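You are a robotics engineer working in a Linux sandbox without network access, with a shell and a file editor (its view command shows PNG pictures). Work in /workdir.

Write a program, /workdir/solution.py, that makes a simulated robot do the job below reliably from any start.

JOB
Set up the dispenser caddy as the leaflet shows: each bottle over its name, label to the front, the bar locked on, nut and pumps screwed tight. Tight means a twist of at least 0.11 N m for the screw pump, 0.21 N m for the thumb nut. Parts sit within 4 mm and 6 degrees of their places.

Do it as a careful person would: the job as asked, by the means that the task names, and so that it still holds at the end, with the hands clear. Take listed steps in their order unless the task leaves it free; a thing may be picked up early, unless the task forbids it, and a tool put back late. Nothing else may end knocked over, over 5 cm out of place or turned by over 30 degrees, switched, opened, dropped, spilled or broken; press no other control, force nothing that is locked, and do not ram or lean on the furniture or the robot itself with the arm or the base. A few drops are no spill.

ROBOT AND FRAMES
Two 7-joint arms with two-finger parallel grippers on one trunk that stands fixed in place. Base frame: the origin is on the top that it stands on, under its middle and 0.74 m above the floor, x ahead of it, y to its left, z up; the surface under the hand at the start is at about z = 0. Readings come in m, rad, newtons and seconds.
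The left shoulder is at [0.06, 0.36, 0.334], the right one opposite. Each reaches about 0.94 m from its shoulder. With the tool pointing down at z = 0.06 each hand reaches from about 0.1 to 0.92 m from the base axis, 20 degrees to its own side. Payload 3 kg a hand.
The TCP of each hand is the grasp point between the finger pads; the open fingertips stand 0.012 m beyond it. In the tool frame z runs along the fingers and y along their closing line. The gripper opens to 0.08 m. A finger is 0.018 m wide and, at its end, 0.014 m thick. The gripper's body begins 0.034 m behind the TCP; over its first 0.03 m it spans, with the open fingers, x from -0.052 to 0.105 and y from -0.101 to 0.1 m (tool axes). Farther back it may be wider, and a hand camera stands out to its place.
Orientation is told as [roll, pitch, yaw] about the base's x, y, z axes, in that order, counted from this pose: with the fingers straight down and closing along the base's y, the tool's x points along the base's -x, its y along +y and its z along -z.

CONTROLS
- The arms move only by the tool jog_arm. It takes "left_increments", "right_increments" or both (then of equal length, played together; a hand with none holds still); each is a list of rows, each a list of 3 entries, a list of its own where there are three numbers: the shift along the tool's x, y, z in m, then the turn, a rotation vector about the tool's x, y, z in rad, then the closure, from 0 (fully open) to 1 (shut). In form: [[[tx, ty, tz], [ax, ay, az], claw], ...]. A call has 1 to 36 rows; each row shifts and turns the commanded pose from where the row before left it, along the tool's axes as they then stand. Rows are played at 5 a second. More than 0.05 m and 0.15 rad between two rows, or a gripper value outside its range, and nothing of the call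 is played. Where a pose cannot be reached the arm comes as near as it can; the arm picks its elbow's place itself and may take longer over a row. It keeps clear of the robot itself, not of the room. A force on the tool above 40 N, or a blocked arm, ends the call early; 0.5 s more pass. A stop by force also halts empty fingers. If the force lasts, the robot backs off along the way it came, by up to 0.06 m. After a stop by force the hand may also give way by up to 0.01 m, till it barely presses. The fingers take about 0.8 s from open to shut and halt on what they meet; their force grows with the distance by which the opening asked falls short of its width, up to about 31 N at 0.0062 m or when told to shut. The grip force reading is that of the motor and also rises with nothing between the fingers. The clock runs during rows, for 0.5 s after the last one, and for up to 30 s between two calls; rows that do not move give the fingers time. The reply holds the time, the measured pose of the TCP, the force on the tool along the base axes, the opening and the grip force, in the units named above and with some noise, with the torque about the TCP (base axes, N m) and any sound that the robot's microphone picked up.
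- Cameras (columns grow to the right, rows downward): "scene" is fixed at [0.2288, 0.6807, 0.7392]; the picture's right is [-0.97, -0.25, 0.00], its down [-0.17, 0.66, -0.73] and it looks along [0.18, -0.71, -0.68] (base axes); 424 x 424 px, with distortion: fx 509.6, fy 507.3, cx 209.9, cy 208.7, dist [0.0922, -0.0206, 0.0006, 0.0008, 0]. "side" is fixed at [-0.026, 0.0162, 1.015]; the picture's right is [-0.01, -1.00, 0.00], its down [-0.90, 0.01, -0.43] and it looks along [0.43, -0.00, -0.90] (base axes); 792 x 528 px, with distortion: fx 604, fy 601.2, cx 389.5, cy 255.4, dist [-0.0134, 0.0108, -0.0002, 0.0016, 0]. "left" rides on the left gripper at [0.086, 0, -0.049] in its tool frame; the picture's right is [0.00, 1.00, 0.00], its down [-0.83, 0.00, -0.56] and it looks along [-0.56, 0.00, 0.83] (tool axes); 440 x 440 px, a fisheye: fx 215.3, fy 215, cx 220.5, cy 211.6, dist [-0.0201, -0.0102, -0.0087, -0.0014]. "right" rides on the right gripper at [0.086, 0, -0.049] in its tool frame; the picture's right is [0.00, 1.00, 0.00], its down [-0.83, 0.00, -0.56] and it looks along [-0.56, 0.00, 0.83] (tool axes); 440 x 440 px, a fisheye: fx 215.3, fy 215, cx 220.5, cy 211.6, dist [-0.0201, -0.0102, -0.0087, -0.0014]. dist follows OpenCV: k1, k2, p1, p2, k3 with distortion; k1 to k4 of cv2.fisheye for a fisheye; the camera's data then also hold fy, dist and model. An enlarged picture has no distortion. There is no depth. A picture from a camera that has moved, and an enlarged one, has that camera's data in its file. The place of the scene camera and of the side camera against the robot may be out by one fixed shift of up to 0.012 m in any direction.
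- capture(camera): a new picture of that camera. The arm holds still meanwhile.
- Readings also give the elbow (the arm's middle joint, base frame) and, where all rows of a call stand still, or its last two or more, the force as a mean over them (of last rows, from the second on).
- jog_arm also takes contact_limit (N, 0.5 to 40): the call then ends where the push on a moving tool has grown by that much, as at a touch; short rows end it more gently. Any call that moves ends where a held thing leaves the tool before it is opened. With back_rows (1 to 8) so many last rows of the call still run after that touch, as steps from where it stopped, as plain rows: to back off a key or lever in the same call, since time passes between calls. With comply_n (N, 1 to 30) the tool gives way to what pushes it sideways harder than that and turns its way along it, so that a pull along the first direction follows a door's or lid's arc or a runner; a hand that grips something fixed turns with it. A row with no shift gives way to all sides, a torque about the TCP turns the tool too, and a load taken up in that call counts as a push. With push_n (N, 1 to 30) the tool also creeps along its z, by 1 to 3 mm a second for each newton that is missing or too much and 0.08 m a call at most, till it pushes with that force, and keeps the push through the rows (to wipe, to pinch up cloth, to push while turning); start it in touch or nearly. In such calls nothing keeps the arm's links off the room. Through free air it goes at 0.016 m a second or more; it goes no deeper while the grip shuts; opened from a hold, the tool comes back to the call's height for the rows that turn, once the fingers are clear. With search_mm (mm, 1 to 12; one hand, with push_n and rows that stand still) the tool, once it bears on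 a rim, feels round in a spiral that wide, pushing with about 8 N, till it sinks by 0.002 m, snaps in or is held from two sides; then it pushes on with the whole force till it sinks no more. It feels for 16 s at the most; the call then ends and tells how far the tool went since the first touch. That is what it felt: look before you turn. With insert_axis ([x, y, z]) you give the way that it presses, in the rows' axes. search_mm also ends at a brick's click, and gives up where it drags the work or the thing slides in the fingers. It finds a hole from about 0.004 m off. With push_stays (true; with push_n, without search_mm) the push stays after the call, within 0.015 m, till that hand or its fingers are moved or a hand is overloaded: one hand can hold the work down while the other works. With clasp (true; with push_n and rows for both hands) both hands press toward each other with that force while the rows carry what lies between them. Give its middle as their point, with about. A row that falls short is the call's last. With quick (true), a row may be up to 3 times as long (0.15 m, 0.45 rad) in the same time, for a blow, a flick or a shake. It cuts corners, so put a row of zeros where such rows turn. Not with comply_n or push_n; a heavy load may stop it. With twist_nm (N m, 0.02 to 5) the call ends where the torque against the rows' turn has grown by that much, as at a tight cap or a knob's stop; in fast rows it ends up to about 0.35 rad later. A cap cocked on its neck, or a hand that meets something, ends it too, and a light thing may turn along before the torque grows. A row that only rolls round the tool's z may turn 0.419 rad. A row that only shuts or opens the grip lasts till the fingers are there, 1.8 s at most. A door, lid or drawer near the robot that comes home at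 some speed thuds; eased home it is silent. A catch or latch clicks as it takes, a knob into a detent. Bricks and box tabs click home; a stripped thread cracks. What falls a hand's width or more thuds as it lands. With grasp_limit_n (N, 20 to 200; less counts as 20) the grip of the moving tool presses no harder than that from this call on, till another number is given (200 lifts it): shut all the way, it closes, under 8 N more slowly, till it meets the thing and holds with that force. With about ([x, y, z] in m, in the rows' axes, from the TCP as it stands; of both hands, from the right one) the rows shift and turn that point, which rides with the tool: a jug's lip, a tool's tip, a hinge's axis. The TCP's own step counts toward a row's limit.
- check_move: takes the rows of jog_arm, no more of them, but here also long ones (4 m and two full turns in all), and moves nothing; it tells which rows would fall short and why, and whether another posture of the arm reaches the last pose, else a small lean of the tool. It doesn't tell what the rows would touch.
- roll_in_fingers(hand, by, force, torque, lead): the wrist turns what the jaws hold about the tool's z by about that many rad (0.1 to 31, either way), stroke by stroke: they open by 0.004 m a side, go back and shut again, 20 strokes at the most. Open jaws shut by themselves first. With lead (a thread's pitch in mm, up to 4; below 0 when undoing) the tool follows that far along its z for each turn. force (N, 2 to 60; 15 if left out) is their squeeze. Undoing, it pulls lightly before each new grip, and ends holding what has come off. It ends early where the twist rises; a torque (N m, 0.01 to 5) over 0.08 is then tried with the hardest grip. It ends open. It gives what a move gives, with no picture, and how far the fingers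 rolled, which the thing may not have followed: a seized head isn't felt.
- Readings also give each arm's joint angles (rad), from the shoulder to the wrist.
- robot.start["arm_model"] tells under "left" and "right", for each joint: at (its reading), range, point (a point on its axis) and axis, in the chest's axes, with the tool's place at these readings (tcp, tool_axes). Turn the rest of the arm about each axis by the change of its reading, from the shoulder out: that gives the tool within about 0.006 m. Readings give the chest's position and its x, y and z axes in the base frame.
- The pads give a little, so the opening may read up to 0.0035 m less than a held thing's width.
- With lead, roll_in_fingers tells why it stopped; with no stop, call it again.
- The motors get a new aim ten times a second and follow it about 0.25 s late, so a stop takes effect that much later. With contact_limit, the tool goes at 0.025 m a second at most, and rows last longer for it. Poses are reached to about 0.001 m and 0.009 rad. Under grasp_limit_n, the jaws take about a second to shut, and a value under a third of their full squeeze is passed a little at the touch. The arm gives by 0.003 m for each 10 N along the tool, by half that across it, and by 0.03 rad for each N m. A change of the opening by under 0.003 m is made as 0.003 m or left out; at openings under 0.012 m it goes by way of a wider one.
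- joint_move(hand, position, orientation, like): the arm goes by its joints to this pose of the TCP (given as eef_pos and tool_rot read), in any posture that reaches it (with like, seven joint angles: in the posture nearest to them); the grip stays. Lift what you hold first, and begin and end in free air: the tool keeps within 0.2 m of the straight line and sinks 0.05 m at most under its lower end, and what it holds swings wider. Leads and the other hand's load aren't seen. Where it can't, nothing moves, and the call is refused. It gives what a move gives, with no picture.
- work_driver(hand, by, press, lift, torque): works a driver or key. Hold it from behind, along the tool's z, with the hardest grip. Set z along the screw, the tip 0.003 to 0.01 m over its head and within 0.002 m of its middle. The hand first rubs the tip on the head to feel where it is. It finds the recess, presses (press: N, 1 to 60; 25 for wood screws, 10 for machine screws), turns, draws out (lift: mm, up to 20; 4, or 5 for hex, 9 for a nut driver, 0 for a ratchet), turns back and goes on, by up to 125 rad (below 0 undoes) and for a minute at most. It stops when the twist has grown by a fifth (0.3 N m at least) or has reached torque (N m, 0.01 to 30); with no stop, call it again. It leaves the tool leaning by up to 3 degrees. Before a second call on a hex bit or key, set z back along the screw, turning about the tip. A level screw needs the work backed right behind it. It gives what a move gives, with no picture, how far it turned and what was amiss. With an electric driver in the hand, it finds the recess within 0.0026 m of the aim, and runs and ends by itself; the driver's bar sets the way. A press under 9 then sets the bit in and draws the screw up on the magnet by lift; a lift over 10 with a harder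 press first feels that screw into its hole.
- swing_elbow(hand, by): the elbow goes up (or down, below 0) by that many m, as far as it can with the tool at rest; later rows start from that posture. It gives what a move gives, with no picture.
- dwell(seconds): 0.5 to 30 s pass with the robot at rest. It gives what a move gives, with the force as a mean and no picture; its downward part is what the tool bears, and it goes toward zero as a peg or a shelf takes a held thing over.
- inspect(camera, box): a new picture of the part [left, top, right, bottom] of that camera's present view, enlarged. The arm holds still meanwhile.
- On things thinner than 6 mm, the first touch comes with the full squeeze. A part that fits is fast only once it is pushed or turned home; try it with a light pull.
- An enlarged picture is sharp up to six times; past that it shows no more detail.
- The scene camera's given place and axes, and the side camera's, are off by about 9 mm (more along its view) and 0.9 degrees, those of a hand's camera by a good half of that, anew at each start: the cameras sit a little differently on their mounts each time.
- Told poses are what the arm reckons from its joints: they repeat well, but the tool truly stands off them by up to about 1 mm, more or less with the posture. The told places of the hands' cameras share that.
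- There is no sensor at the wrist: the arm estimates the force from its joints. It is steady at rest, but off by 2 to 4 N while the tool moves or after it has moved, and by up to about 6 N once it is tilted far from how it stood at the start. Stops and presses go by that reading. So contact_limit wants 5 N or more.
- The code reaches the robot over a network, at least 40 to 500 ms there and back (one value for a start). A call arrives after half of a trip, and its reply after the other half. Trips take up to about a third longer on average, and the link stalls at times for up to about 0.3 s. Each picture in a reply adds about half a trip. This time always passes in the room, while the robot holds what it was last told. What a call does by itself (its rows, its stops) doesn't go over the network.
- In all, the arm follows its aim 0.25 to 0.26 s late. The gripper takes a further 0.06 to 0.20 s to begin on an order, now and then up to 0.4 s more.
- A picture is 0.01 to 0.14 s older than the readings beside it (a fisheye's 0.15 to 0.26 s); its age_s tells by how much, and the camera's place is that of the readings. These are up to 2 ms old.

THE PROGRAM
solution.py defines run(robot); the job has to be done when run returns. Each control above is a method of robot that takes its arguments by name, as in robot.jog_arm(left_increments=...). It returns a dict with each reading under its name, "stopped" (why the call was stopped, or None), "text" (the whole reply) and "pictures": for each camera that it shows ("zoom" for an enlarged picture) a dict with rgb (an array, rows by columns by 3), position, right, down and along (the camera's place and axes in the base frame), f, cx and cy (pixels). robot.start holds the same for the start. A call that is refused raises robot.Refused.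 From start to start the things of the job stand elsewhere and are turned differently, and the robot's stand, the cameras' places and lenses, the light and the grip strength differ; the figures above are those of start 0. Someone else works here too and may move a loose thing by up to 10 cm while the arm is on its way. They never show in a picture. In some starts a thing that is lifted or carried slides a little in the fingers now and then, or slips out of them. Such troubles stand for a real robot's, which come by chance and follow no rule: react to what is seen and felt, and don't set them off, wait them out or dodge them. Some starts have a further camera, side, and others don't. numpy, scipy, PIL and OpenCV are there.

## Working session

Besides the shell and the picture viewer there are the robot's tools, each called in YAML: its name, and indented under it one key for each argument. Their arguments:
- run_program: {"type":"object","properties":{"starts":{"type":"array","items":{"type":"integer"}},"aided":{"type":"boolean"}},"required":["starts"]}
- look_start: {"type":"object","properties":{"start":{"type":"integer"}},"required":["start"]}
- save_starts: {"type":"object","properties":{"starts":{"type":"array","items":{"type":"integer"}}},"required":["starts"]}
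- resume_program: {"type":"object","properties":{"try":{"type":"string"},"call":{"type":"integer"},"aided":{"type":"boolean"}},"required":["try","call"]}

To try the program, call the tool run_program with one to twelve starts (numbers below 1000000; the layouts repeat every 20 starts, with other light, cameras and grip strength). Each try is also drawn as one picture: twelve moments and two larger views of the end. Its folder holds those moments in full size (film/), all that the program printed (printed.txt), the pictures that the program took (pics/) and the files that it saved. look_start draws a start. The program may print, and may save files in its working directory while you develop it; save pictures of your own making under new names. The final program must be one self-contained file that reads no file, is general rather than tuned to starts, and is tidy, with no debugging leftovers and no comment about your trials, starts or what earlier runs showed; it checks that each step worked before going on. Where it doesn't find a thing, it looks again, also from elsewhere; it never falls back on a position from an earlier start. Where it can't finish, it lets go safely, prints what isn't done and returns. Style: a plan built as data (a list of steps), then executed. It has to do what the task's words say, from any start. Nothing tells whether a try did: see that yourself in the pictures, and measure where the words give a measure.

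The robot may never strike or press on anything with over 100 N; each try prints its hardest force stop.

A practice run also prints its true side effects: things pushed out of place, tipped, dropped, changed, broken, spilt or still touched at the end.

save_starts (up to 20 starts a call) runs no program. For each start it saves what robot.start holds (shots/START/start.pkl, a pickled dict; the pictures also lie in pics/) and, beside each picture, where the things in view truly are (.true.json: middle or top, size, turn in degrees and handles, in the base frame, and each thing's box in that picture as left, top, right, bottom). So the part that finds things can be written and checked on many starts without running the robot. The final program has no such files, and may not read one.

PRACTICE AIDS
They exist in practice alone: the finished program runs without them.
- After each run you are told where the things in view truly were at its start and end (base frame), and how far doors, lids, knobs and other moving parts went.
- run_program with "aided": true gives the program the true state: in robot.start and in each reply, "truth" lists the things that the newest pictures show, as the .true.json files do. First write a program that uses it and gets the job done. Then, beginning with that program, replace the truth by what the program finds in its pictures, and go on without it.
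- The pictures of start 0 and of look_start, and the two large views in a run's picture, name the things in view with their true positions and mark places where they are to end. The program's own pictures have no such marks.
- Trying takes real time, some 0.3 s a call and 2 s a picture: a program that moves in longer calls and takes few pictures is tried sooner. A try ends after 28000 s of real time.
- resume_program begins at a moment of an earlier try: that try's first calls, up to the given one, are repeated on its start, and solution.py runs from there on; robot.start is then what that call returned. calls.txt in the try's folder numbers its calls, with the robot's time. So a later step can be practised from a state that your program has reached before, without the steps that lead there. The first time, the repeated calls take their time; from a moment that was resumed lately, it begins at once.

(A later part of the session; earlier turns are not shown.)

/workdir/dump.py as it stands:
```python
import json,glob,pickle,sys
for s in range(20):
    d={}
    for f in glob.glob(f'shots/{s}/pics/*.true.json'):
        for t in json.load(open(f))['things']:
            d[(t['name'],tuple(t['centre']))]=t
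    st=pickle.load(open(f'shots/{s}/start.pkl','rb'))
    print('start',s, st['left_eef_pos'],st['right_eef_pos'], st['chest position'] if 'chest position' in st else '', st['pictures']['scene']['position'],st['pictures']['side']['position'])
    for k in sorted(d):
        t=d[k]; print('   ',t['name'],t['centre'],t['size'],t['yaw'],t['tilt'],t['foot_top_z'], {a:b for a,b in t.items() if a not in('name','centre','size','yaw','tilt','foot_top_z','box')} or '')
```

```bash
cd /workdir; python3 dump.py | tail -n +131
```

```text
    screw pump [0.388, -0.264, 0.011] [0.03, 0.048, 0.119] 66.0 90 [-0.012, 0.035] 
    shampoo bottle [0.247, 0.591, 0.056] [0.046, 0.046, 0.112] 124.0 0 [0.0, 0.112] 
    thumb nut [0.213, -0.015, 0.011] [0.03, 0.03, 0.021] -70.0 0 [0.0, 0.021] 
start 11 [0.5807, 0.2279, 0.371] [0.5223, -0.2523, 0.3102] [-0.0001, 0.0001, 0.3338] [0.3376 0.6896 0.8136] [ 0.0497 -0.02    1.1115]
    body wash bottle [0.296, 0.247, 0.056] [0.046, 0.046, 0.112] -119.0 0 [0.0, 0.112] 
    conditioner bottle [0.123, 0.191, 0.056] [0.046, 0.046, 0.112] -107.0 0 [0.0, 0.112] 
    dispenser caddy [0.341, 0.027, 0.059] [0.26, 0.068, 0.118] -114.0 0 [0.0, 0.118] 
    leaflet [0.583, 0.031, 0.133] [0.42, 0.193, 0.265] -84.0 0 [0.0, 0.265] 
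    locking bar [0.212, 0.047, 0.015] [0.246, 0.038, 0.006] -94.0 0 [0.012, 0.018] 
    pump stand [0.347, -0.226, 0.047] [0.19, 0.09, 0.094] -76.0 0 [0.0, 0.094] 
    screw pump [0.323, -0.165, 0.076] [0.03, 0.048, 0.119] -84.0 0 [0.016, 0.135] 
    screw pump [0.339, -0.228, 0.076] [0.03, 0.048, 0.119] -76.0 0 [0.016, 0.135] 
    screw pump [0.38, -0.366, 0.011] [0.03, 0.048, 0.119] 53.0 90 [-0.012, 0.035] 
    shampoo bottle [0.313, 0.393, 0.056] [0.046, 0.046, 0.112] -54.0 0 [0.0, 0.112] 
    thumb nut [0.169, -0.226, 0.011] [0.03, 0.03, 0.021] -57.0 0 [0.0, 0.021] 
start 12 [0.6008, 0.2764, 0.2858] [0.5828, -0.2551, 0.3239] [0.0, 0.0001, 0.334] [0.2897 0.7215 0.6841] [0.067  0.1099 1.0066]
    body wash bottle [0.352, 0.302, 0.056] [0.046, 0.046, 0.112] -96.0 0 [0.0, 0.112] 
    conditioner bottle [0.272, 0.252, 0.056] [0.046, 0.046, 0.112] -115.0 0 [0.0, 0.112] 
    dispenser caddy [0.417, 0.049, 0.059] [0.26, 0.068, 0.118] 69.0 0 [0.0, 0.118] 
    leaflet [0.625, -0.007, 0.133] [0.42, 0.193, 0.265] -93.0 0 [0.0, 0.265] 
    locking bar [0.253, 0.057, 0.015] [0.246, 0.038, 0.006] -104.0 0 [0.012, 0.018] 
    pump stand [0.432, -0.267, 0.047] [0.19, 0.09, 0.094] -98.0 0 [0.0, 0.094] 
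    screw pump [0.414, -0.33, 0.076] [0.03, 0.048, 0.119] -90.0 0 [0.016, 0.135] 
    screw pump [0.423, -0.266, 0.076] [0.03, 0.048, 0.119] -98.0 0 [0.016, 0.135] 
    screw pump [0.432, -0.201, 0.076] [0.03, 0.048, 0.119] -106.0 0 [0.016, 0.135] 
    shampoo bottle [0.387, 0.375, 0.056] [0.046, 0.046, 0.112] -67.0 0 [0.0, 0.112] 
    thumb nut [0.179, -0.112, 0.011] [0.03, 0.03, 0.021] -113.0 0 [0.0, 0.021] 
start 13 [0.6423, 0.266, 0.2873] [0.5084, -0.2905, 0.3442] [-0.0002, -0.0, 0.3341] [0.268  1.0892 0.823 ] [ 0.0817 -0.1533  1.0142]
    body wash bottle [0.288, 0.292, 0.056] [0.046, 0.046, 0.112] -12.0 0 [0.0, 0.112] 
    conditioner bottle [0.214, 0.265, 0.056] [0.046, 0.046, 0.112] -105.0 0 [0.0, 0.112] 
    dispenser caddy [0.4, 0.004, 0.059] [0.26, 0.068, 0.118] -120.0 0 [0.0, 0.118] 
    leaflet [0.619, 0.115, 0.133] [0.42, 0.193, 0.265] -88.0 0 [0.0, 0.265] 
    locking bar [0.227, 0.097, 0.015] [0.246, 0.038, 0.006] -101.0 0 [0.012, 0.018] 
    pump stand [0.501, -0.254, 0.047] [0.19, 0.09, 0.094] -91.0 0 [0.0, 0.094] 
    screw pump [0.491, -0.319, 0.076] [0.03, 0.048, 0.119] -83.0 0 [0.016, 0.135] 
    screw pump [0.492, -0.254, 0.076] [0.03, 0.048, 0.119] -91.0 0 [0.016, 0.135] 
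    screw pump [0.494, -0.188, 0.076] [0.03, 0.048, 0.119] -99.0 0 [0.016, 0.135] 
    shampoo bottle [0.317, 0.402, 0.056] [0.046, 0.046, 0.112] -1.0 0 [0.0, 0.112] 
    thumb nut [0.304, -0.215, 0.011] [0.03, 0.03, 0.021] -64.0 0 [0.0, 0.021] 
start 14 [0.6017, 0.2307, 0.3092] [0.5777, -0.3419, 0.3042] [-0.0001, 0.0001, 0.334] [0.1587 0.9844 0.9192] [ 0.0975 -0.14    1.0695]
    body wash bottle [0.461, 0.234, 0.056] [0.046, 0.046, 0.112] 137.0 0 [0.0, 0.112] 
    conditioner bottle [0.312, 0.241, 0.056] [0.046, 0.046, 0.112] -94.0 0 [0.0, 0.112] 
    dispenser caddy [0.385, 0.04, 0.059] [0.26, 0.068, 0.118] -87.0 0 [0.0, 0.118] 
    leaflet [0.627, 0.096, 0.133] [0.42, 0.193, 0.265] -85.0 0 [0.0, 0.265] 
    locking bar [0.246, 0.017, 0.015] [0.246, 0.038, 0.006] -105.0 0 [0.012, 0.018] 
    pump stand [0.412, -0.276, 0.047] [0.19, 0.09, 0.094] -78.0 0 [0.0, 0.094] 
    screw pump [0.389, -0.214, 0.076] [0.03, 0.048, 0.119] -86.0 0 [0.016, 0.135] 
    screw pump [0.403, -0.277, 0.076] [0.03, 0.048, 0.119] -78.0 0 [0.016, 0.135] 
    screw pump [0.443, -0.376, 0.013] [0.03, 0.048, 0.119] 108.0 90 [-0.006, 0.032] 
    shampoo bottle [0.404, 0.334, 0.056] [0.046, 0.046, 0.112] 159.0 0 [0.0, 0.112] 
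    thumb nut [0.261, -0.146, 0.011] [0.03, 0.03, 0.021] -90.0 0 [0.0, 0.021] 
start 15 [0.5854, 0.2401, 0.3702] [0.6088, -0.3214, 0.3615] [-0.0001, 0.0001, 0.3341] [0.1921 0.7447 0.6786] [-0.0311  0.1184  1.052 ]
    body wash bottle [0.487, 0.192, 0.056] [0.046, 0.046, 0.112] 174.0 0 [0.0, 0.112] 
    conditioner bottle [0.291, 0.257, 0.056] [0.046, 0.046, 0.112] -93.0 0 [0.0, 0.112] 
    dispenser caddy [0.376, 0.051, 0.059] [0.26, 0.068, 0.118] -89.0 0 [0.0, 0.118] 
    leaflet [0.652, 0.092, 0.133] [0.42, 0.193, 0.265] -91.0 0 [0.0, 0.265] 
    locking bar [0.21, 0.017, 0.015] [0.246, 0.038, 0.006] -85.0 0 [0.012, 0.018] 
    pump stand [0.427, -0.276, 0.047] [0.19, 0.09, 0.094] -80.0 0 [0.0, 0.094] 
    screw pump [0.407, -0.213, 0.076] [0.03, 0.048, 0.119] -88.0 0 [0.016, 0.135] 
    screw pump [0.418, -0.277, 0.076] [0.03, 0.048, 0.119] -80.0 0 [0.016, 0.135] 
    screw pump [0.43, -0.397, 0.011] [0.03, 0.048, 0.119] 43.0 90 [-0.012, 0.035] 
    shampoo bottle [0.299, 0.354, 0.056] [0.046, 0.046, 0.112] -105.0 0 [0.0, 0.112] 
    thumb nut [0.298, -0.22, 0.011] [0.03, 0.03, 0.021] 152.0 0 [0.0, 0.021] 
start 16 [0.4849, 0.3017, 0.3382] [0.6555, -0.1689, 0.3132] [-0.0001, -0.0, 0.3339] [0.2284 0.7292 0.7733] [-0.0283  0.0967  1.0666]
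    body wash bottle [0.446, 0.233, 0.056] [0.046, 0.046, 0.112] -85.0 0 [0.0, 0.112] 
    conditioner bottle [0.324, 0.276, 0.056] [0.046, 0.046, 0.112] -44.0 0 [0.0, 0.112] 
    dispenser caddy [0.376, 0.046, 0.059] [0.26, 0.068, 0.118] 98.0 0 [0.0, 0.118] 
    leaflet [0.597, 0.093, 0.133] [0.42, 0.193, 0.265] -86.0 0 [0.0, 0.265] 
    locking bar [0.226, 0.115, 0.015] [0.246, 0.038, 0.006] -81.0 0 [0.012, 0.018] 
    pump stand [0.412, -0.275, 0.047] [0.19, 0.09, 0.094] -63.0 0 [0.0, 0.094] 
    screw pump [0.374, -0.221, 0.076] [0.03, 0.048, 0.119] -71.0 0 [0.016, 0.135] 
    screw pump [0.404, -0.279, 0.076] [0.03, 0.048, 0.119] -63.0 0 [0.016, 0.135] 
    screw pump [0.472, -0.403, 0.011] [0.03, 0.048, 0.119] -77.0 90 [-0.012, 0.035] 
    shampoo bottle [0.266, 0.395, 0.056] [0.046, 0.046, 0.112] 161.0 0 [0.0, 0.112] 
    thumb nut [0.268, -0.119, 0.011] [0.03, 0.03, 0.021] -107.0 0 [0.0, 0.021] 
start 17 [0.5508, 0.3402, 0.3257] [0.5538, -0.1426, 0.2789] [-0.0, 0.0001, 0.334] [0.2587 0.9973 1.0026] [ 0.1113 -0.048   1.0914]
    body wash bottle [0.38, 0.308, 0.056] [0.046, 0.046, 0.112] -57.0 0 [0.0, 0.112] 
    conditioner bottle [0.219, 0.324, 0.056] [0.046, 0.046, 0.112] -34.0 0 [0.0, 0.112] 
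    dispenser caddy [0.393, 0.112, 0.059] [0.26, 0.068, 0.118] -109.0 0 [0.0, 0.118] 
    leaflet [0.634, 0.07, 0.133] [0.42, 0.193, 0.265] -84.0 0 [0.0, 0.265] 
    locking bar [0.216, 0.104, 0.015] [0.246, 0.038, 0.006] -87.0 0 [0.012, 0.018] 
    pump stand [0.376, -0.219, 0.047] [0.19, 0.09, 0.094] -99.0 0 [0.0, 0.094] 
    screw pump [0.351, -0.34, 0.011] [0.03, 0.048, 0.119] 14.0 90 [-0.012, 0.035] 
    screw pump [0.367, -0.218, 0.076] [0.03, 0.048, 0.119] -99.0 0 [0.016, 0.135] 
    screw pump [0.395, -0.114, 0.075] [0.03, 0.048, 0.119] 164.0 1 [0.016, 0.135] 
    shampoo bottle [0.226, 0.433, 0.056] [0.046, 0.046, 0.112] 112.0 0 [0.0, 0.112] 
    thumb nut [0.267, -0.09, 0.011] [0.03, 0.03, 0.021] 177.0 0 [0.0, 0.021] 
start 18 [0.5474, 0.179, 0.3281] [0.482, -0.3328, 0.3448] [0.0001, -0.0002, 0.3339] [0.0395 0.6473 0.7413] [0.2091 1.202  0.4399]
    body wash bottle [0.442, 0.254, 0.056] [0.046, 0.046, 0.112] 15.0 0 [0.0, 0.112] 
    conditioner bottle [0.255, 0.238, 0.056] [0.046, 0.046, 0.112] -69.0 0 [0.0, 0.112] 
    dispenser caddy [0.419, 0.016, 0.059] [0.26, 0.068, 0.118] -105.0 0 [0.0, 0.118] 
    leaflet [0.622, 0.185, 0.133] [0.42, 0.193, 0.265] -86.0 0 [0.0, 0.265] 
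    locking bar [0.234, 0.008, 0.015] [0.246, 0.038, 0.006] -82.0 0 [0.012, 0.018] 
    pump stand [0.446, -0.266, 0.047] [0.19, 0.09, 0.094] -67.0 0 [0.0, 0.094] 
    screw pump [0.412, -0.209, 0.076] [0.03, 0.048, 0.119] -75.0 0 [0.016, 0.135] 
    screw pump [0.438, -0.269, 0.076] [0.03, 0.048, 0.119] -67.0 0 [0.016, 0.135] 
    screw pump [0.464, -0.329, 0.076] [0.03, 0.048, 0.119] -59.0 0 [0.016, 0.135] 
    shampoo bottle [0.432, 0.36, 0.056] [0.046, 0.046, 0.112] -91.0 0 [0.0, 0.112] 
    thumb nut [0.298, -0.212, 0.011] [0.03, 0.03, 0.021] -126.0 0 [0.0, 0.021] 
start 19 [0.5561, 0.0645, 0.3273] [0.4777, -0.3396, 0.2871] [-0.0001, -0.0001, 0.3339] [0.4093 0.7677 0.724 ] [-0.0894  0.2017  1.0724]
    body wash bottle [0.393, 0.194, 0.056] [0.046, 0.046, 0.112] -122.0 0 [0.0, 0.112] 
    conditioner bottle [0.158, 0.201, 0.056] [0.046, 0.046, 0.112] -71.0 0 [0.0, 0.112] 
    dispenser caddy [0.35, -0.019, 0.059] [0.26, 0.068, 0.118] -111.0 0 [0.0, 0.118] 
    leaflet [0.572, 0.0, 0.133] [0.42, 0.193, 0.265] -90.0 0 [0.0, 0.265] 
    locking bar [0.165, -0.014, 0.015] [0.246, 0.038, 0.006] -61.0 0 [0.012, 0.018] 
    pump stand [0.353, -0.316, 0.047] [0.19, 0.09, 0.094] -75.0 0 [0.0, 0.094] 
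    screw pump [0.327, -0.256, 0.076] [0.03, 0.048, 0.119] -83.0 0 [0.016, 0.135] 
    screw pump [0.344, -0.319, 0.076] [0.03, 0.048, 0.119] -75.0 0 [0.016, 0.135] 
    screw pump [0.371, -0.416, 0.011] [0.03, 0.048, 0.119] 63.0 90 [-0.012, 0.035] 
    shampoo bottle [0.265, 0.422, 0.056] [0.046, 0.046, 0.112] 102.0 0 [0.0, 0.112] 
    thumb nut [0.211, -0.263, 0.011] [0.03, 0.03, 0.021] -102.0 0 [0.0, 0.021] 
```

View /workdir/v/side0.png

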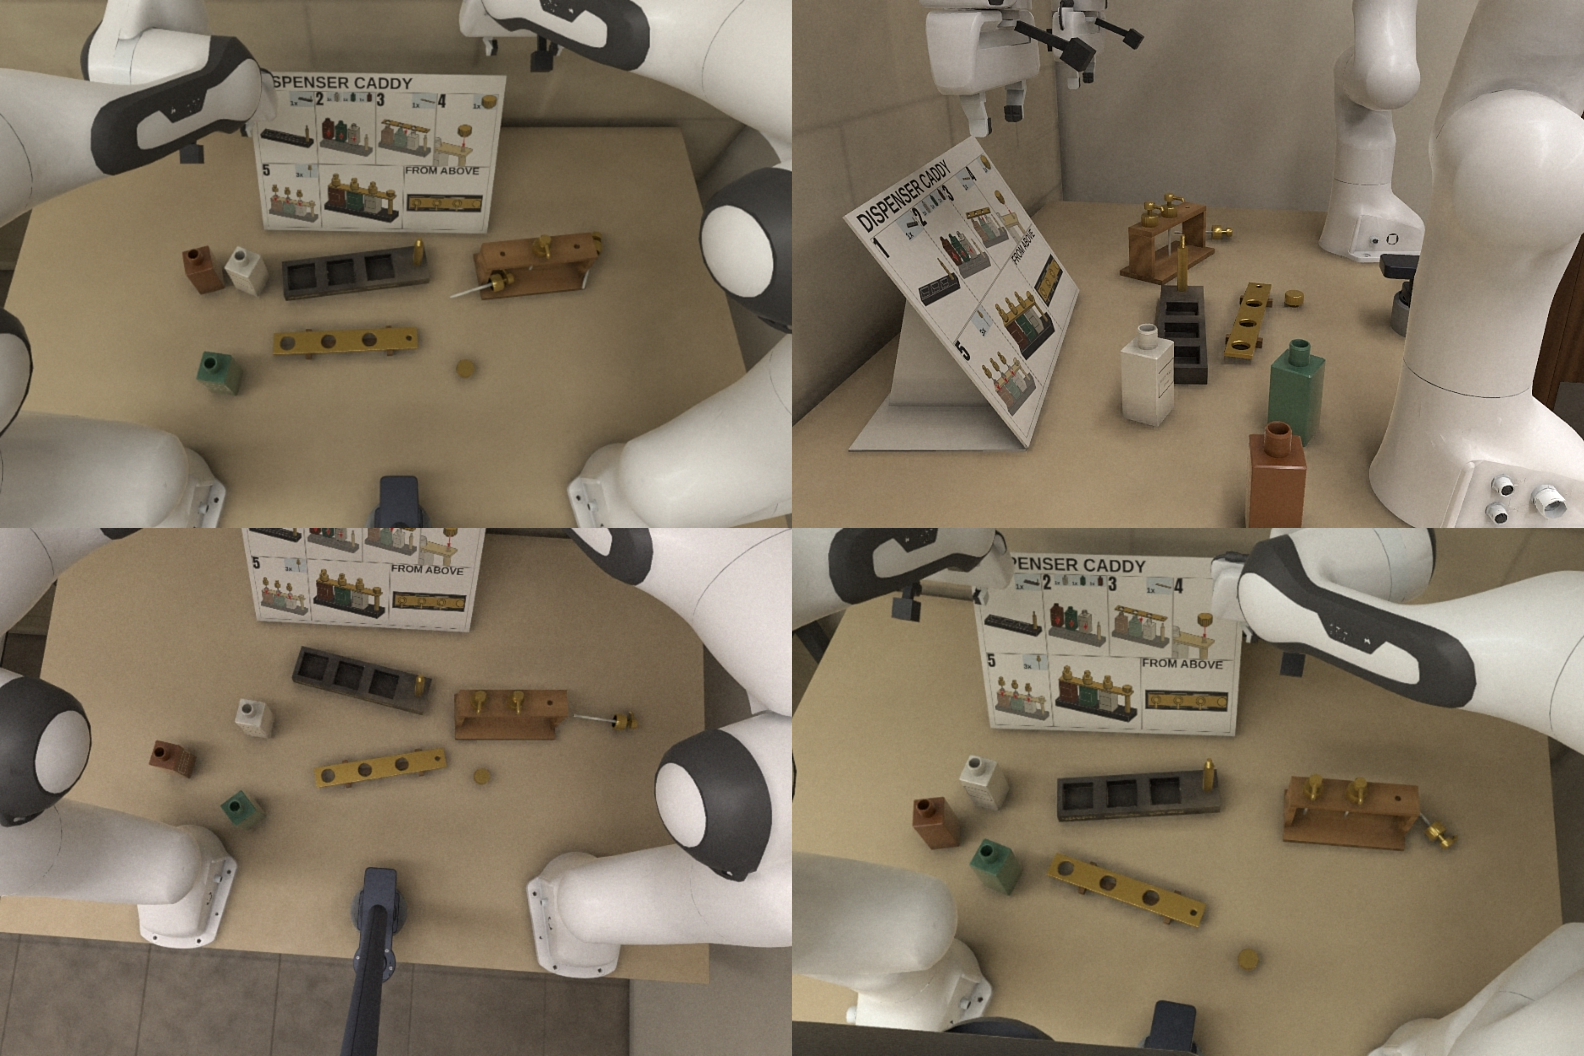

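View /workdir/v/side4.png

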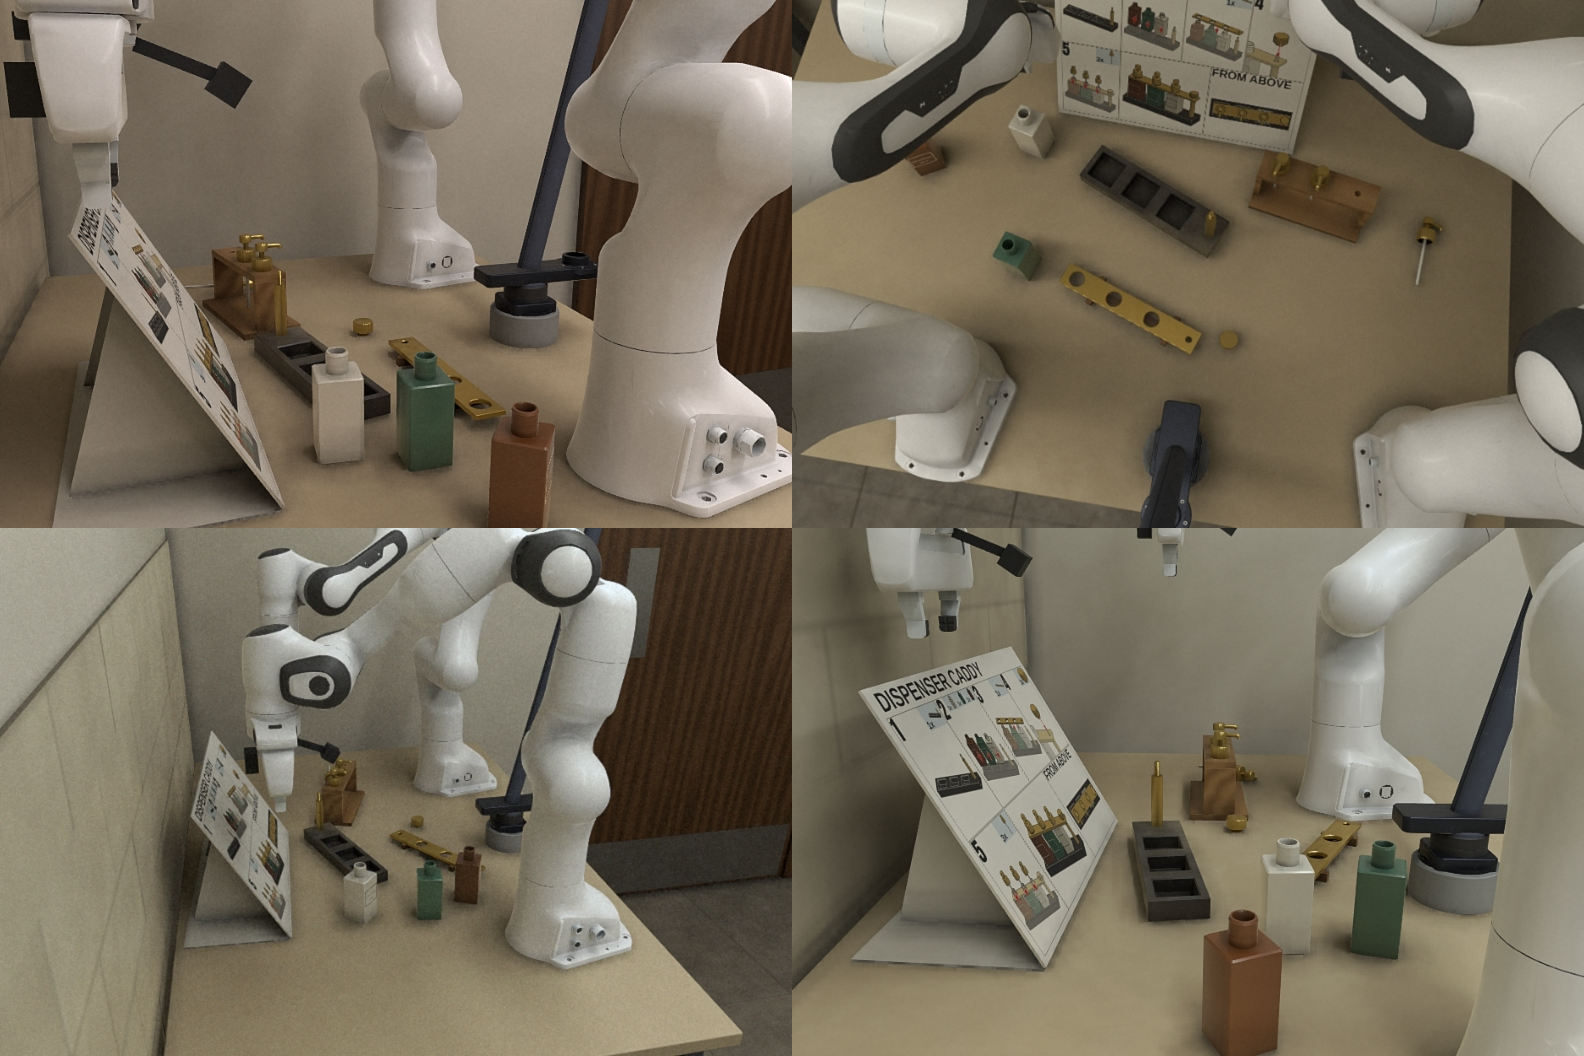

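View /workdir/v/side8.png

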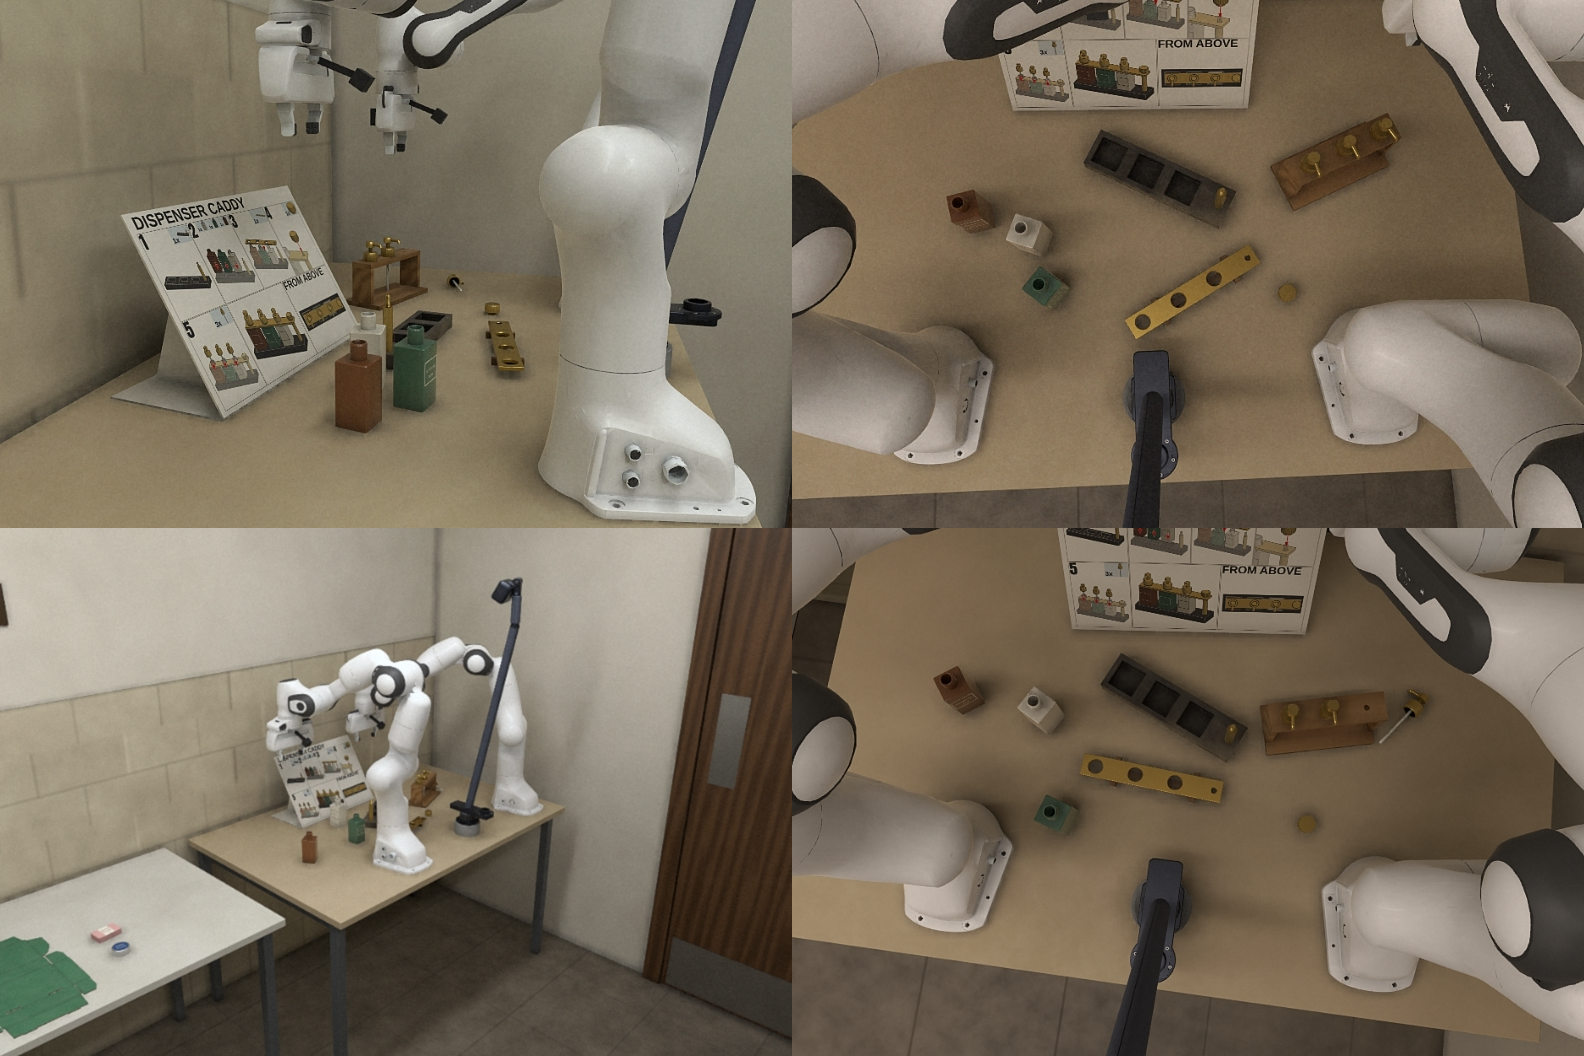

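View /workdir/v/side12.png

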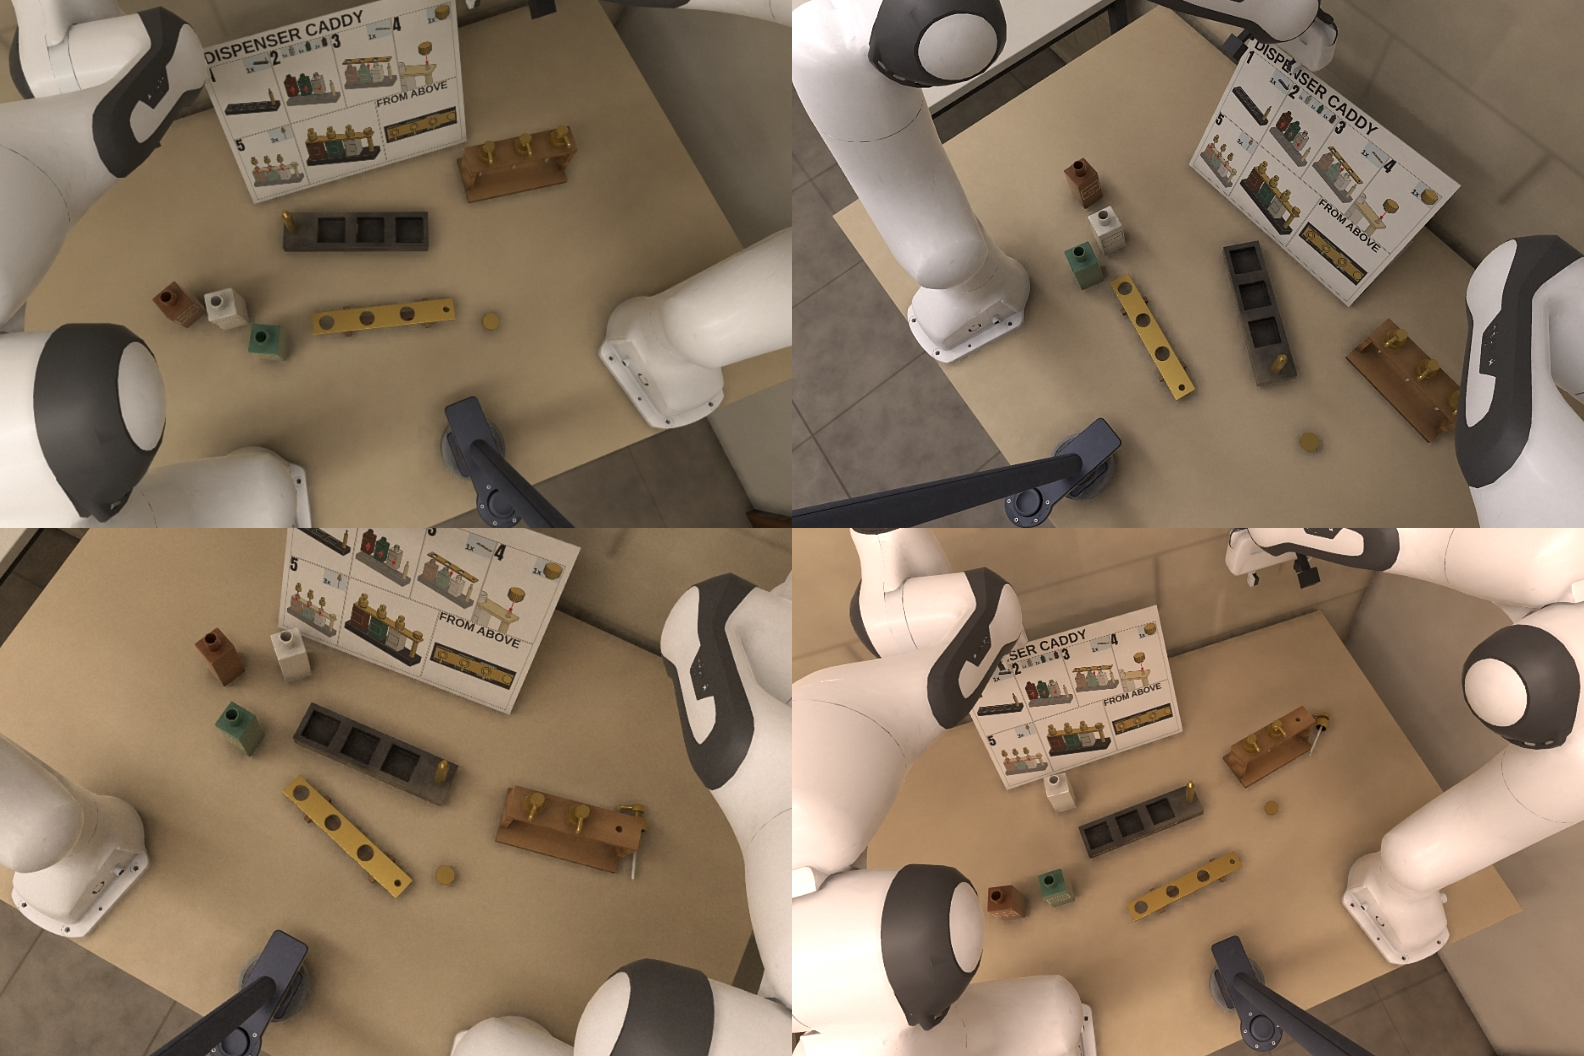

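View /workdir/v/side16.png

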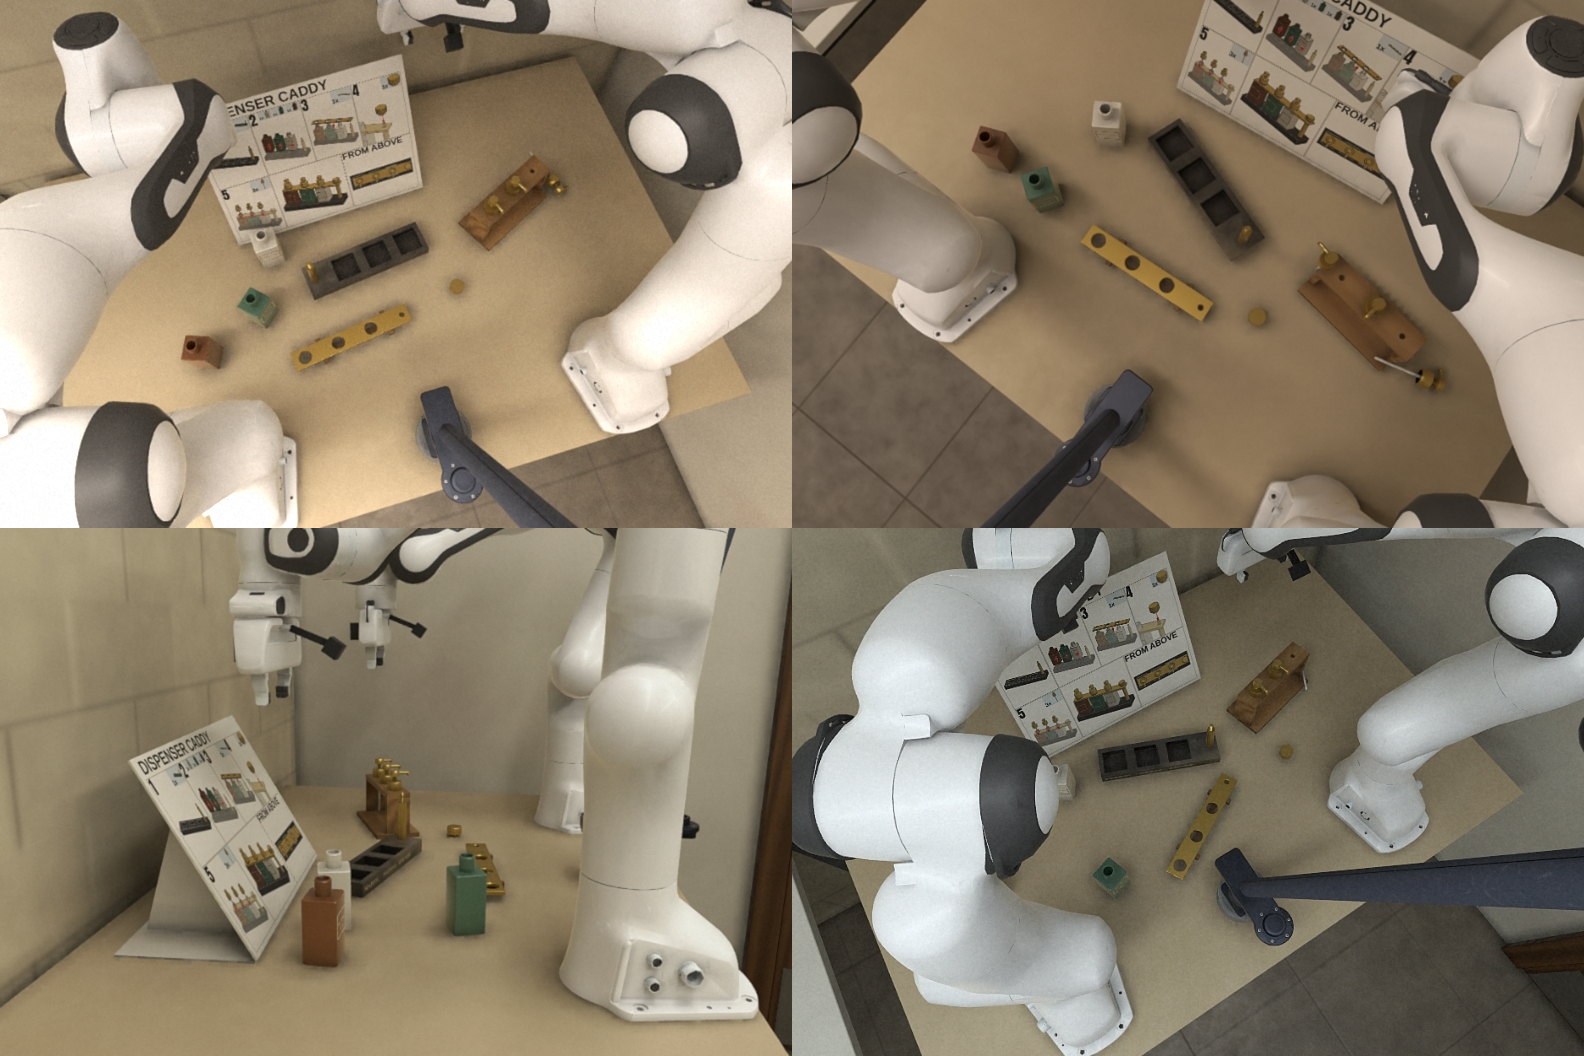

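```bash
cd /workdir; cat > solution.py <<'E'
import numpy as np, pickle
def run(robot):
    r=robot.inspect(camera='side',box=[250,65,510,240])
    print({k:(v if k!='rgb' else v.shape) for k,v in r['pictures']['zoom'].items()})
    print(r['text'])
    robot.inspect(camera='side',box=[255,88,385,170])
    robot.inspect(camera='side',box=[375,88,505,170])
    robot.inspect(camera='side',box=[255,160,385,240])
    robot.inspect(camera='side',box=[375,160,505,240])
    robot.inspect(camera='side',box=[275,225,435,365])
    robot.inspect(camera='side',box=[445,220,610,310])
    r=robot.inspect(camera='left',box=[120,20,320,130])
    print({k:(v if k!='rgb' else v.shape) for k,v in r['pictures']['zoom'].items()})
    r=robot.capture(camera='left')
    print(r['text'])
    print(robot.start['truth'])
    r=robot.check_move(left_increments=[[[0.1,0,0],[0,0,0],0]])
    print(r)
    r=robot.jog_arm(left_increments=[[[0.03,0,0],[0,0,0],0]])
    print({k:v for k,v in r.items() if k not in('pictures','truth')}, r['pictures'].keys())
E
```

```text
(no output)
```

run_program:
  starts: [0]
  aided: true

```text
start 0: the program ran to its end; ended at 4 s after 11 calls; force stops 0; side effects: none; picture: runs/002_start0/film.png
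truly, at the start (base frame, m): dispenser caddy middle [0.432, 0.071, 0.059], turned -83.0 degrees; shampoo bottle middle [0.422, 0.335, 0.056], turned 16.0 degrees; conditioner bottle middle [0.237, 0.285, 0.056], turned -98.0 degrees; body wash bottle middle [0.419, 0.258, 0.056], turned -114.0 degrees; locking bar middle [0.302, 0.086, 0.015], turned -88.0 degrees; screw pump middle [0.405, -0.15, 0.021], turned 19.0 degrees; screw pump middle [0.428, -0.246, 0.076], turned -84.0 degrees; screw pump middle [0.457, -0.35, 0.011], turned 69.0 degrees; thumb nut middle [0.253, -0.116, 0.011], turned -94.0 degrees; leaflet middle [0.617, 0.033, 0.133], turned -91.0 degrees; pump stand middle [0.437, -0.245, 0.047], turned -84.0 degrees; bar rest middle [0.303, 0.081, 0.006], turned -88.0 degrees
truly, at the end (base frame, m): dispenser caddy middle [0.432, 0.071, 0.059], turned -83.0 degrees; shampoo bottle middle [0.422, 0.335, 0.056], turned 16.0 degrees; conditioner bottle middle [0.237, 0.285, 0.056], turned -98.0 degrees; body wash bottle middle [0.419, 0.258, 0.056], turned -114.0 degrees; locking bar middle [0.302, 0.086, 0.015], turned -88.0 degrees; screw pump middle [0.405, -0.15, 0.021], turned 19.0 degrees; screw pump middle [0.428, -0.246, 0.076], turned -84.0 degrees; screw pump middle [0.457, -0.35, 0.011], turned 69.0 degrees; thumb nut middle [0.253, -0.116, 0.011], turned -94.0 degrees; leaflet middle [0.617, 0.033, 0.133], turned -91.0 degrees; pump stand middle [0.437, -0.245, 0.047], turned -84.0 degrees; bar rest middle [0.303, 0.081, 0.006], turned -88.0 degrees
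size': [0.03, 0.048, 0.119], 'yaw': -84.0, 'tilt': 0, 'foot_top_z': [0.016, 0.135]}, {'name': 'screw pump', 'centre': [0.457, -0.35, 0.011], 'size': [0.03, 0.048, 0.119], 'yaw': 69.0, 'tilt': 90, 'foot_top_z': [-0.012, 0.035]}, {'name': 'thumb nut', 'centre': [0.253, -0.116, 0.011], 'size': [0.03, 0.03, 0.021], 'yaw': -94.0, 'tilt': 0, 'foot_top_z': [0.0, 0.021]}, {'name': 'leaflet', 'centre': [0.617, 0.033, 0.133], 'size': [0.42, 0.193, 0.265], 'yaw': -91.0, 'tilt': 0, 'foot_top_z': [0.0, 0.265]}, {'name': 'pump stand', 'centre': [0.437, -0.245, 0.047], 'size': [0.19, 0.09, 0.094], 'yaw': -84.0, 'tilt': 0, 'foot_top_z': [0.0, 0.094]}, {'name': 'bar rest', 'centre': [0.303, 0.081, 0.006], 'size': [0.149, 0.052, 0.012], 'yaw': -88.0, 'tilt': 0, 'foot_top_z': [0.0, 0.012]}], 'pictures': {}}
{'stopped': None, 'text': "t: 3.6\nleft_eef_pos: [0.5021, 0.2658, 0.3046]\nleft_tool_rot: [0.0, -0.003, 0.0]\nleft_contact_force: [1.1, -1.9, -1.0]\nleft_wrist_torque: [0.18, 0.21, 0.16]\nleft_gripper_width: 0.08\nleft_finger_force: 0.0\nleft_joint angles: [0.117, -0.257, 0.091, 2.428, 0.028, 0.967, 0.188]\nleft_elbow: [0.0589, 0.3531, 0.661]\nright_eef_pos: [0.6526, -0.1892, 0.3414]\nright_tool_rot: [0.0, 0.0, -0.001]\nright_contact_force: [-0.1, 0.5, 2.1]\nright_wrist_torque: [-0.08, -0.03, -0.01]\nright_gripper_width: 0.08\nright_finger_force: 0.0\nright_joint angles: [0.188, 0.202, 0.099, 1.784, -0.021, 1.157, 0.297]\nright_elbow: [0.2, -0.3251, 0.6271]\nleft joints allow a turn about the tool's z of: [4.014, -1.92]\nchest position: [0.0001, -0.0, 0.3341]\nchest axes: [[1.0, 0.0, 0.0], [0.0, 1.0, 0.0], [0.0, 0.0, 1.0]]", 't': 3.6, 'left_eef_pos': [0.5021, 0.2658, 0.3046], 'left_tool_rot': [0.0, -0.003, 0.0], 'left_contact_force': [1.1, -1.9, -1.0], 'left_wrist_torque': [0.18, 0.21,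 0.16], 'left_gripper_width': 0.08, 'left_finger_force': 0.0, 'left_joint angles': [0.117, -0.257, 0.091, 2.428, 0.028, 0.967, 0.188], 'left_elbow': [0.0589, 0.3531, 0.661], 'right_eef_pos': [0.6526, -0.1892, 0.3414], 'right_tool_rot': [0.0, 0.0, -0.001], 'right_contact_force': [-0.1, 0.5, 2.1], 'right_wrist_torque': [-0.08, -0.03, -0.01], 'right_gripper_width': 0.08, 'right_finger_force': 0.0, 'right_joint angles': [0.188, 0.202, 0.099, 1.784, -0.021, 1.157, 0.297], 'right_elbow': [0.2, -0.3251, 0.6271], "left joints allow a turn about the tool's z of": [4.014, -1.92], 'chest position': [0.0001, -0.0, 0.3341], 'chest axes': [[1.0, 0.0, 0.0], [0.0, 1.0, 0.0], [0.0, 0.0, 1.0]]} dict_keys([])
```

```bash
cd /workdir; ls -R runs/002_start0 | head -50; cut -c1-600 runs/002_start0/printed.txt | head -80; cat runs/002_start0/calls.txt
```

```text
runs/002_start0:
calls.txt
film
film.png
pics
printed.txt
solution.py

runs/002_start0/film:
00_0s.png
01_0s.png
02_0s.png
03_0s.png
04_0s.png
05_0s.png
06_4s.png
07_4s.png
08_4s.png
09_4s.png
10_4s.png
11_4s.png

runs/002_start0/pics:
000_left.json
000_left.png
000_right.json
000_right.png
000_scene.json
000_scene.png
000_side.json
000_side.png
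001_zoom.json
001_zoom.png
002_zoom.json
002_zoom.png
003_zoom.json
003_zoom.png
004_zoom.json
004_zoom.png
005_zoom.json
005_zoom.png
006_zoom.json
006_zoom.png
007_zoom.json
007_zoom.png
008_zoom.json
008_zoom.png
009_left.json
009_left.png
{'position': array([-0.026 ,  0.0162,  1.015 ]), 'right': array([-0.0073, -1.    ,  0.    ]), 'down': array([-0.9017,  0.0066, -0.4323]), 'along': array([ 0.4322, -0.0031, -0.9018]), 'f': 1794.4, 'cx': 424.9, 'cy': 569.5, 'age_s': 0.119, 'rgb': (524, 792, 3)}
2.97 times; it has an f, cx and cy of its own
{'position': array([0.4463, 0.2656, 0.3542]), 'right': array([-7.0e-04,  1.0e+00,  1.2e-03]), 'down': array([ 8.266e-01, -1.000e-04,  5.629e-01]), 'along': array([ 0.5629,  0.0014, -0.8266]), 'f': 268.3, 'cx': 221.5, 'cy': 485.1, 'age_s': 0.234, 'rgb': (440, 440, 3)}
taken
[{'name': 'dispenser caddy', 'centre': [0.432, 0.071, 0.059], 'size': [0.26, 0.068, 0.118], 'yaw': -83.0, 'tilt': 0, 'foot_top_z': [0.0, 0.118]}, {'name': 'shampoo bottle', 'centre': [0.422, 0.335, 0.056], 'size': [0.046, 0.046, 0.112], 'yaw': 16.0, 'tilt': 0, 'foot_top_z': [0.0, 0.112]}, {'name': 'conditioner bottle', 'centre': [0.237, 0.285, 0.056], 'size': [0.046, 0.046, 0.112], 'yaw': -98.0, 'tilt': 0, 'foot_top_z': [0.0, 0.112]}, {'name': 'body wash bottle', 'centre': [0.419, 0.258, 0.056], 'size': [0.046, 0.046, 0.112], 'yaw': -114.0, 'tilt': 0, 'foot_top_z': [0.0, 0.112]}, {'name': 'loc
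{'stopped': None, 'text': 'every row is in reach', 'every row is in reach': '', 'truth': [{'name': 'dispenser caddy', 'centre': [0.432, 0.071, 0.059], 'size': [0.26, 0.068, 0.118], 'yaw': -83.0, 'tilt': 0, 'foot_top_z': [0.0, 0.118]}, {'name': 'shampoo bottle', 'centre': [0.422, 0.335, 0.056], 'size': [0.046, 0.046, 0.112], 'yaw': 16.0, 'tilt': 0, 'foot_top_z': [0.0, 0.112]}, {'name': 'conditioner bottle', 'centre': [0.237, 0.285, 0.056], 'size': [0.046, 0.046, 0.112], 'yaw': -98.0, 'tilt': 0, 'foot_top_z': [0.0, 0.112]}, {'name': 'body wash bottle', 'centre': [0.419, 0.258, 0.056], 'size': [0
{'stopped': None, 'text': "t: 3.6\nleft_eef_pos: [0.5021, 0.2658, 0.3046]\nleft_tool_rot: [0.0, -0.003, 0.0]\nleft_contact_force: [1.1, -1.9, -1.0]\nleft_wrist_torque: [0.18, 0.21, 0.16]\nleft_gripper_width: 0.08\nleft_finger_force: 0.0\nleft_joint angles: [0.117, -0.257, 0.091, 2.428, 0.028, 0.967, 0.188]\nleft_elbow: [0.0589, 0.3531, 0.661]\nright_eef_pos: [0.6526, -0.1892, 0.3414]\nright_tool_rot: [0.0, 0.0, -0.001]\nright_contact_force: [-0.1, 0.5, 2.1]\nright_wrist_torque: [-0.08, -0.03, -0.01]\nright_gripper_width: 0.08\nright_finger_force: 0.0\nright_joint angles: [0.188, 0.202, 0.099, 
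1 0.1 s inspect
2 0.4 s inspect
3 0.7 s inspect
4 1.0 s inspect
5 1.3 s inspect
6 1.6 s inspect
7 1.9 s inspect
8 2.2 s inspect
9 2.4 s capture
10 2.7 s check_move
11 3.6 s jog_arm
```

```bash
cd /workdir; python3 -c "
import cv2,numpy as np
ims=[cv2.imread(f'runs/002_start0/pics/00{s}_zoom.png') for s in range(2,6)]
print([i.shape for i in ims])
cv2.imwrite('v/a.png',np.vstack([np.hstack(ims[:2]),np.hstack(ims[2:])]))
ims=[cv2.imread(f'runs/002_start0/pics/00{s}_zoom.png') for s in range(6,8)]
cv2.imwrite('v/b.png',np.hstack(ims))
"
```

```text
[(524, 792, 3), (524, 792, 3), (524, 792, 3), (524, 792, 3)]
```

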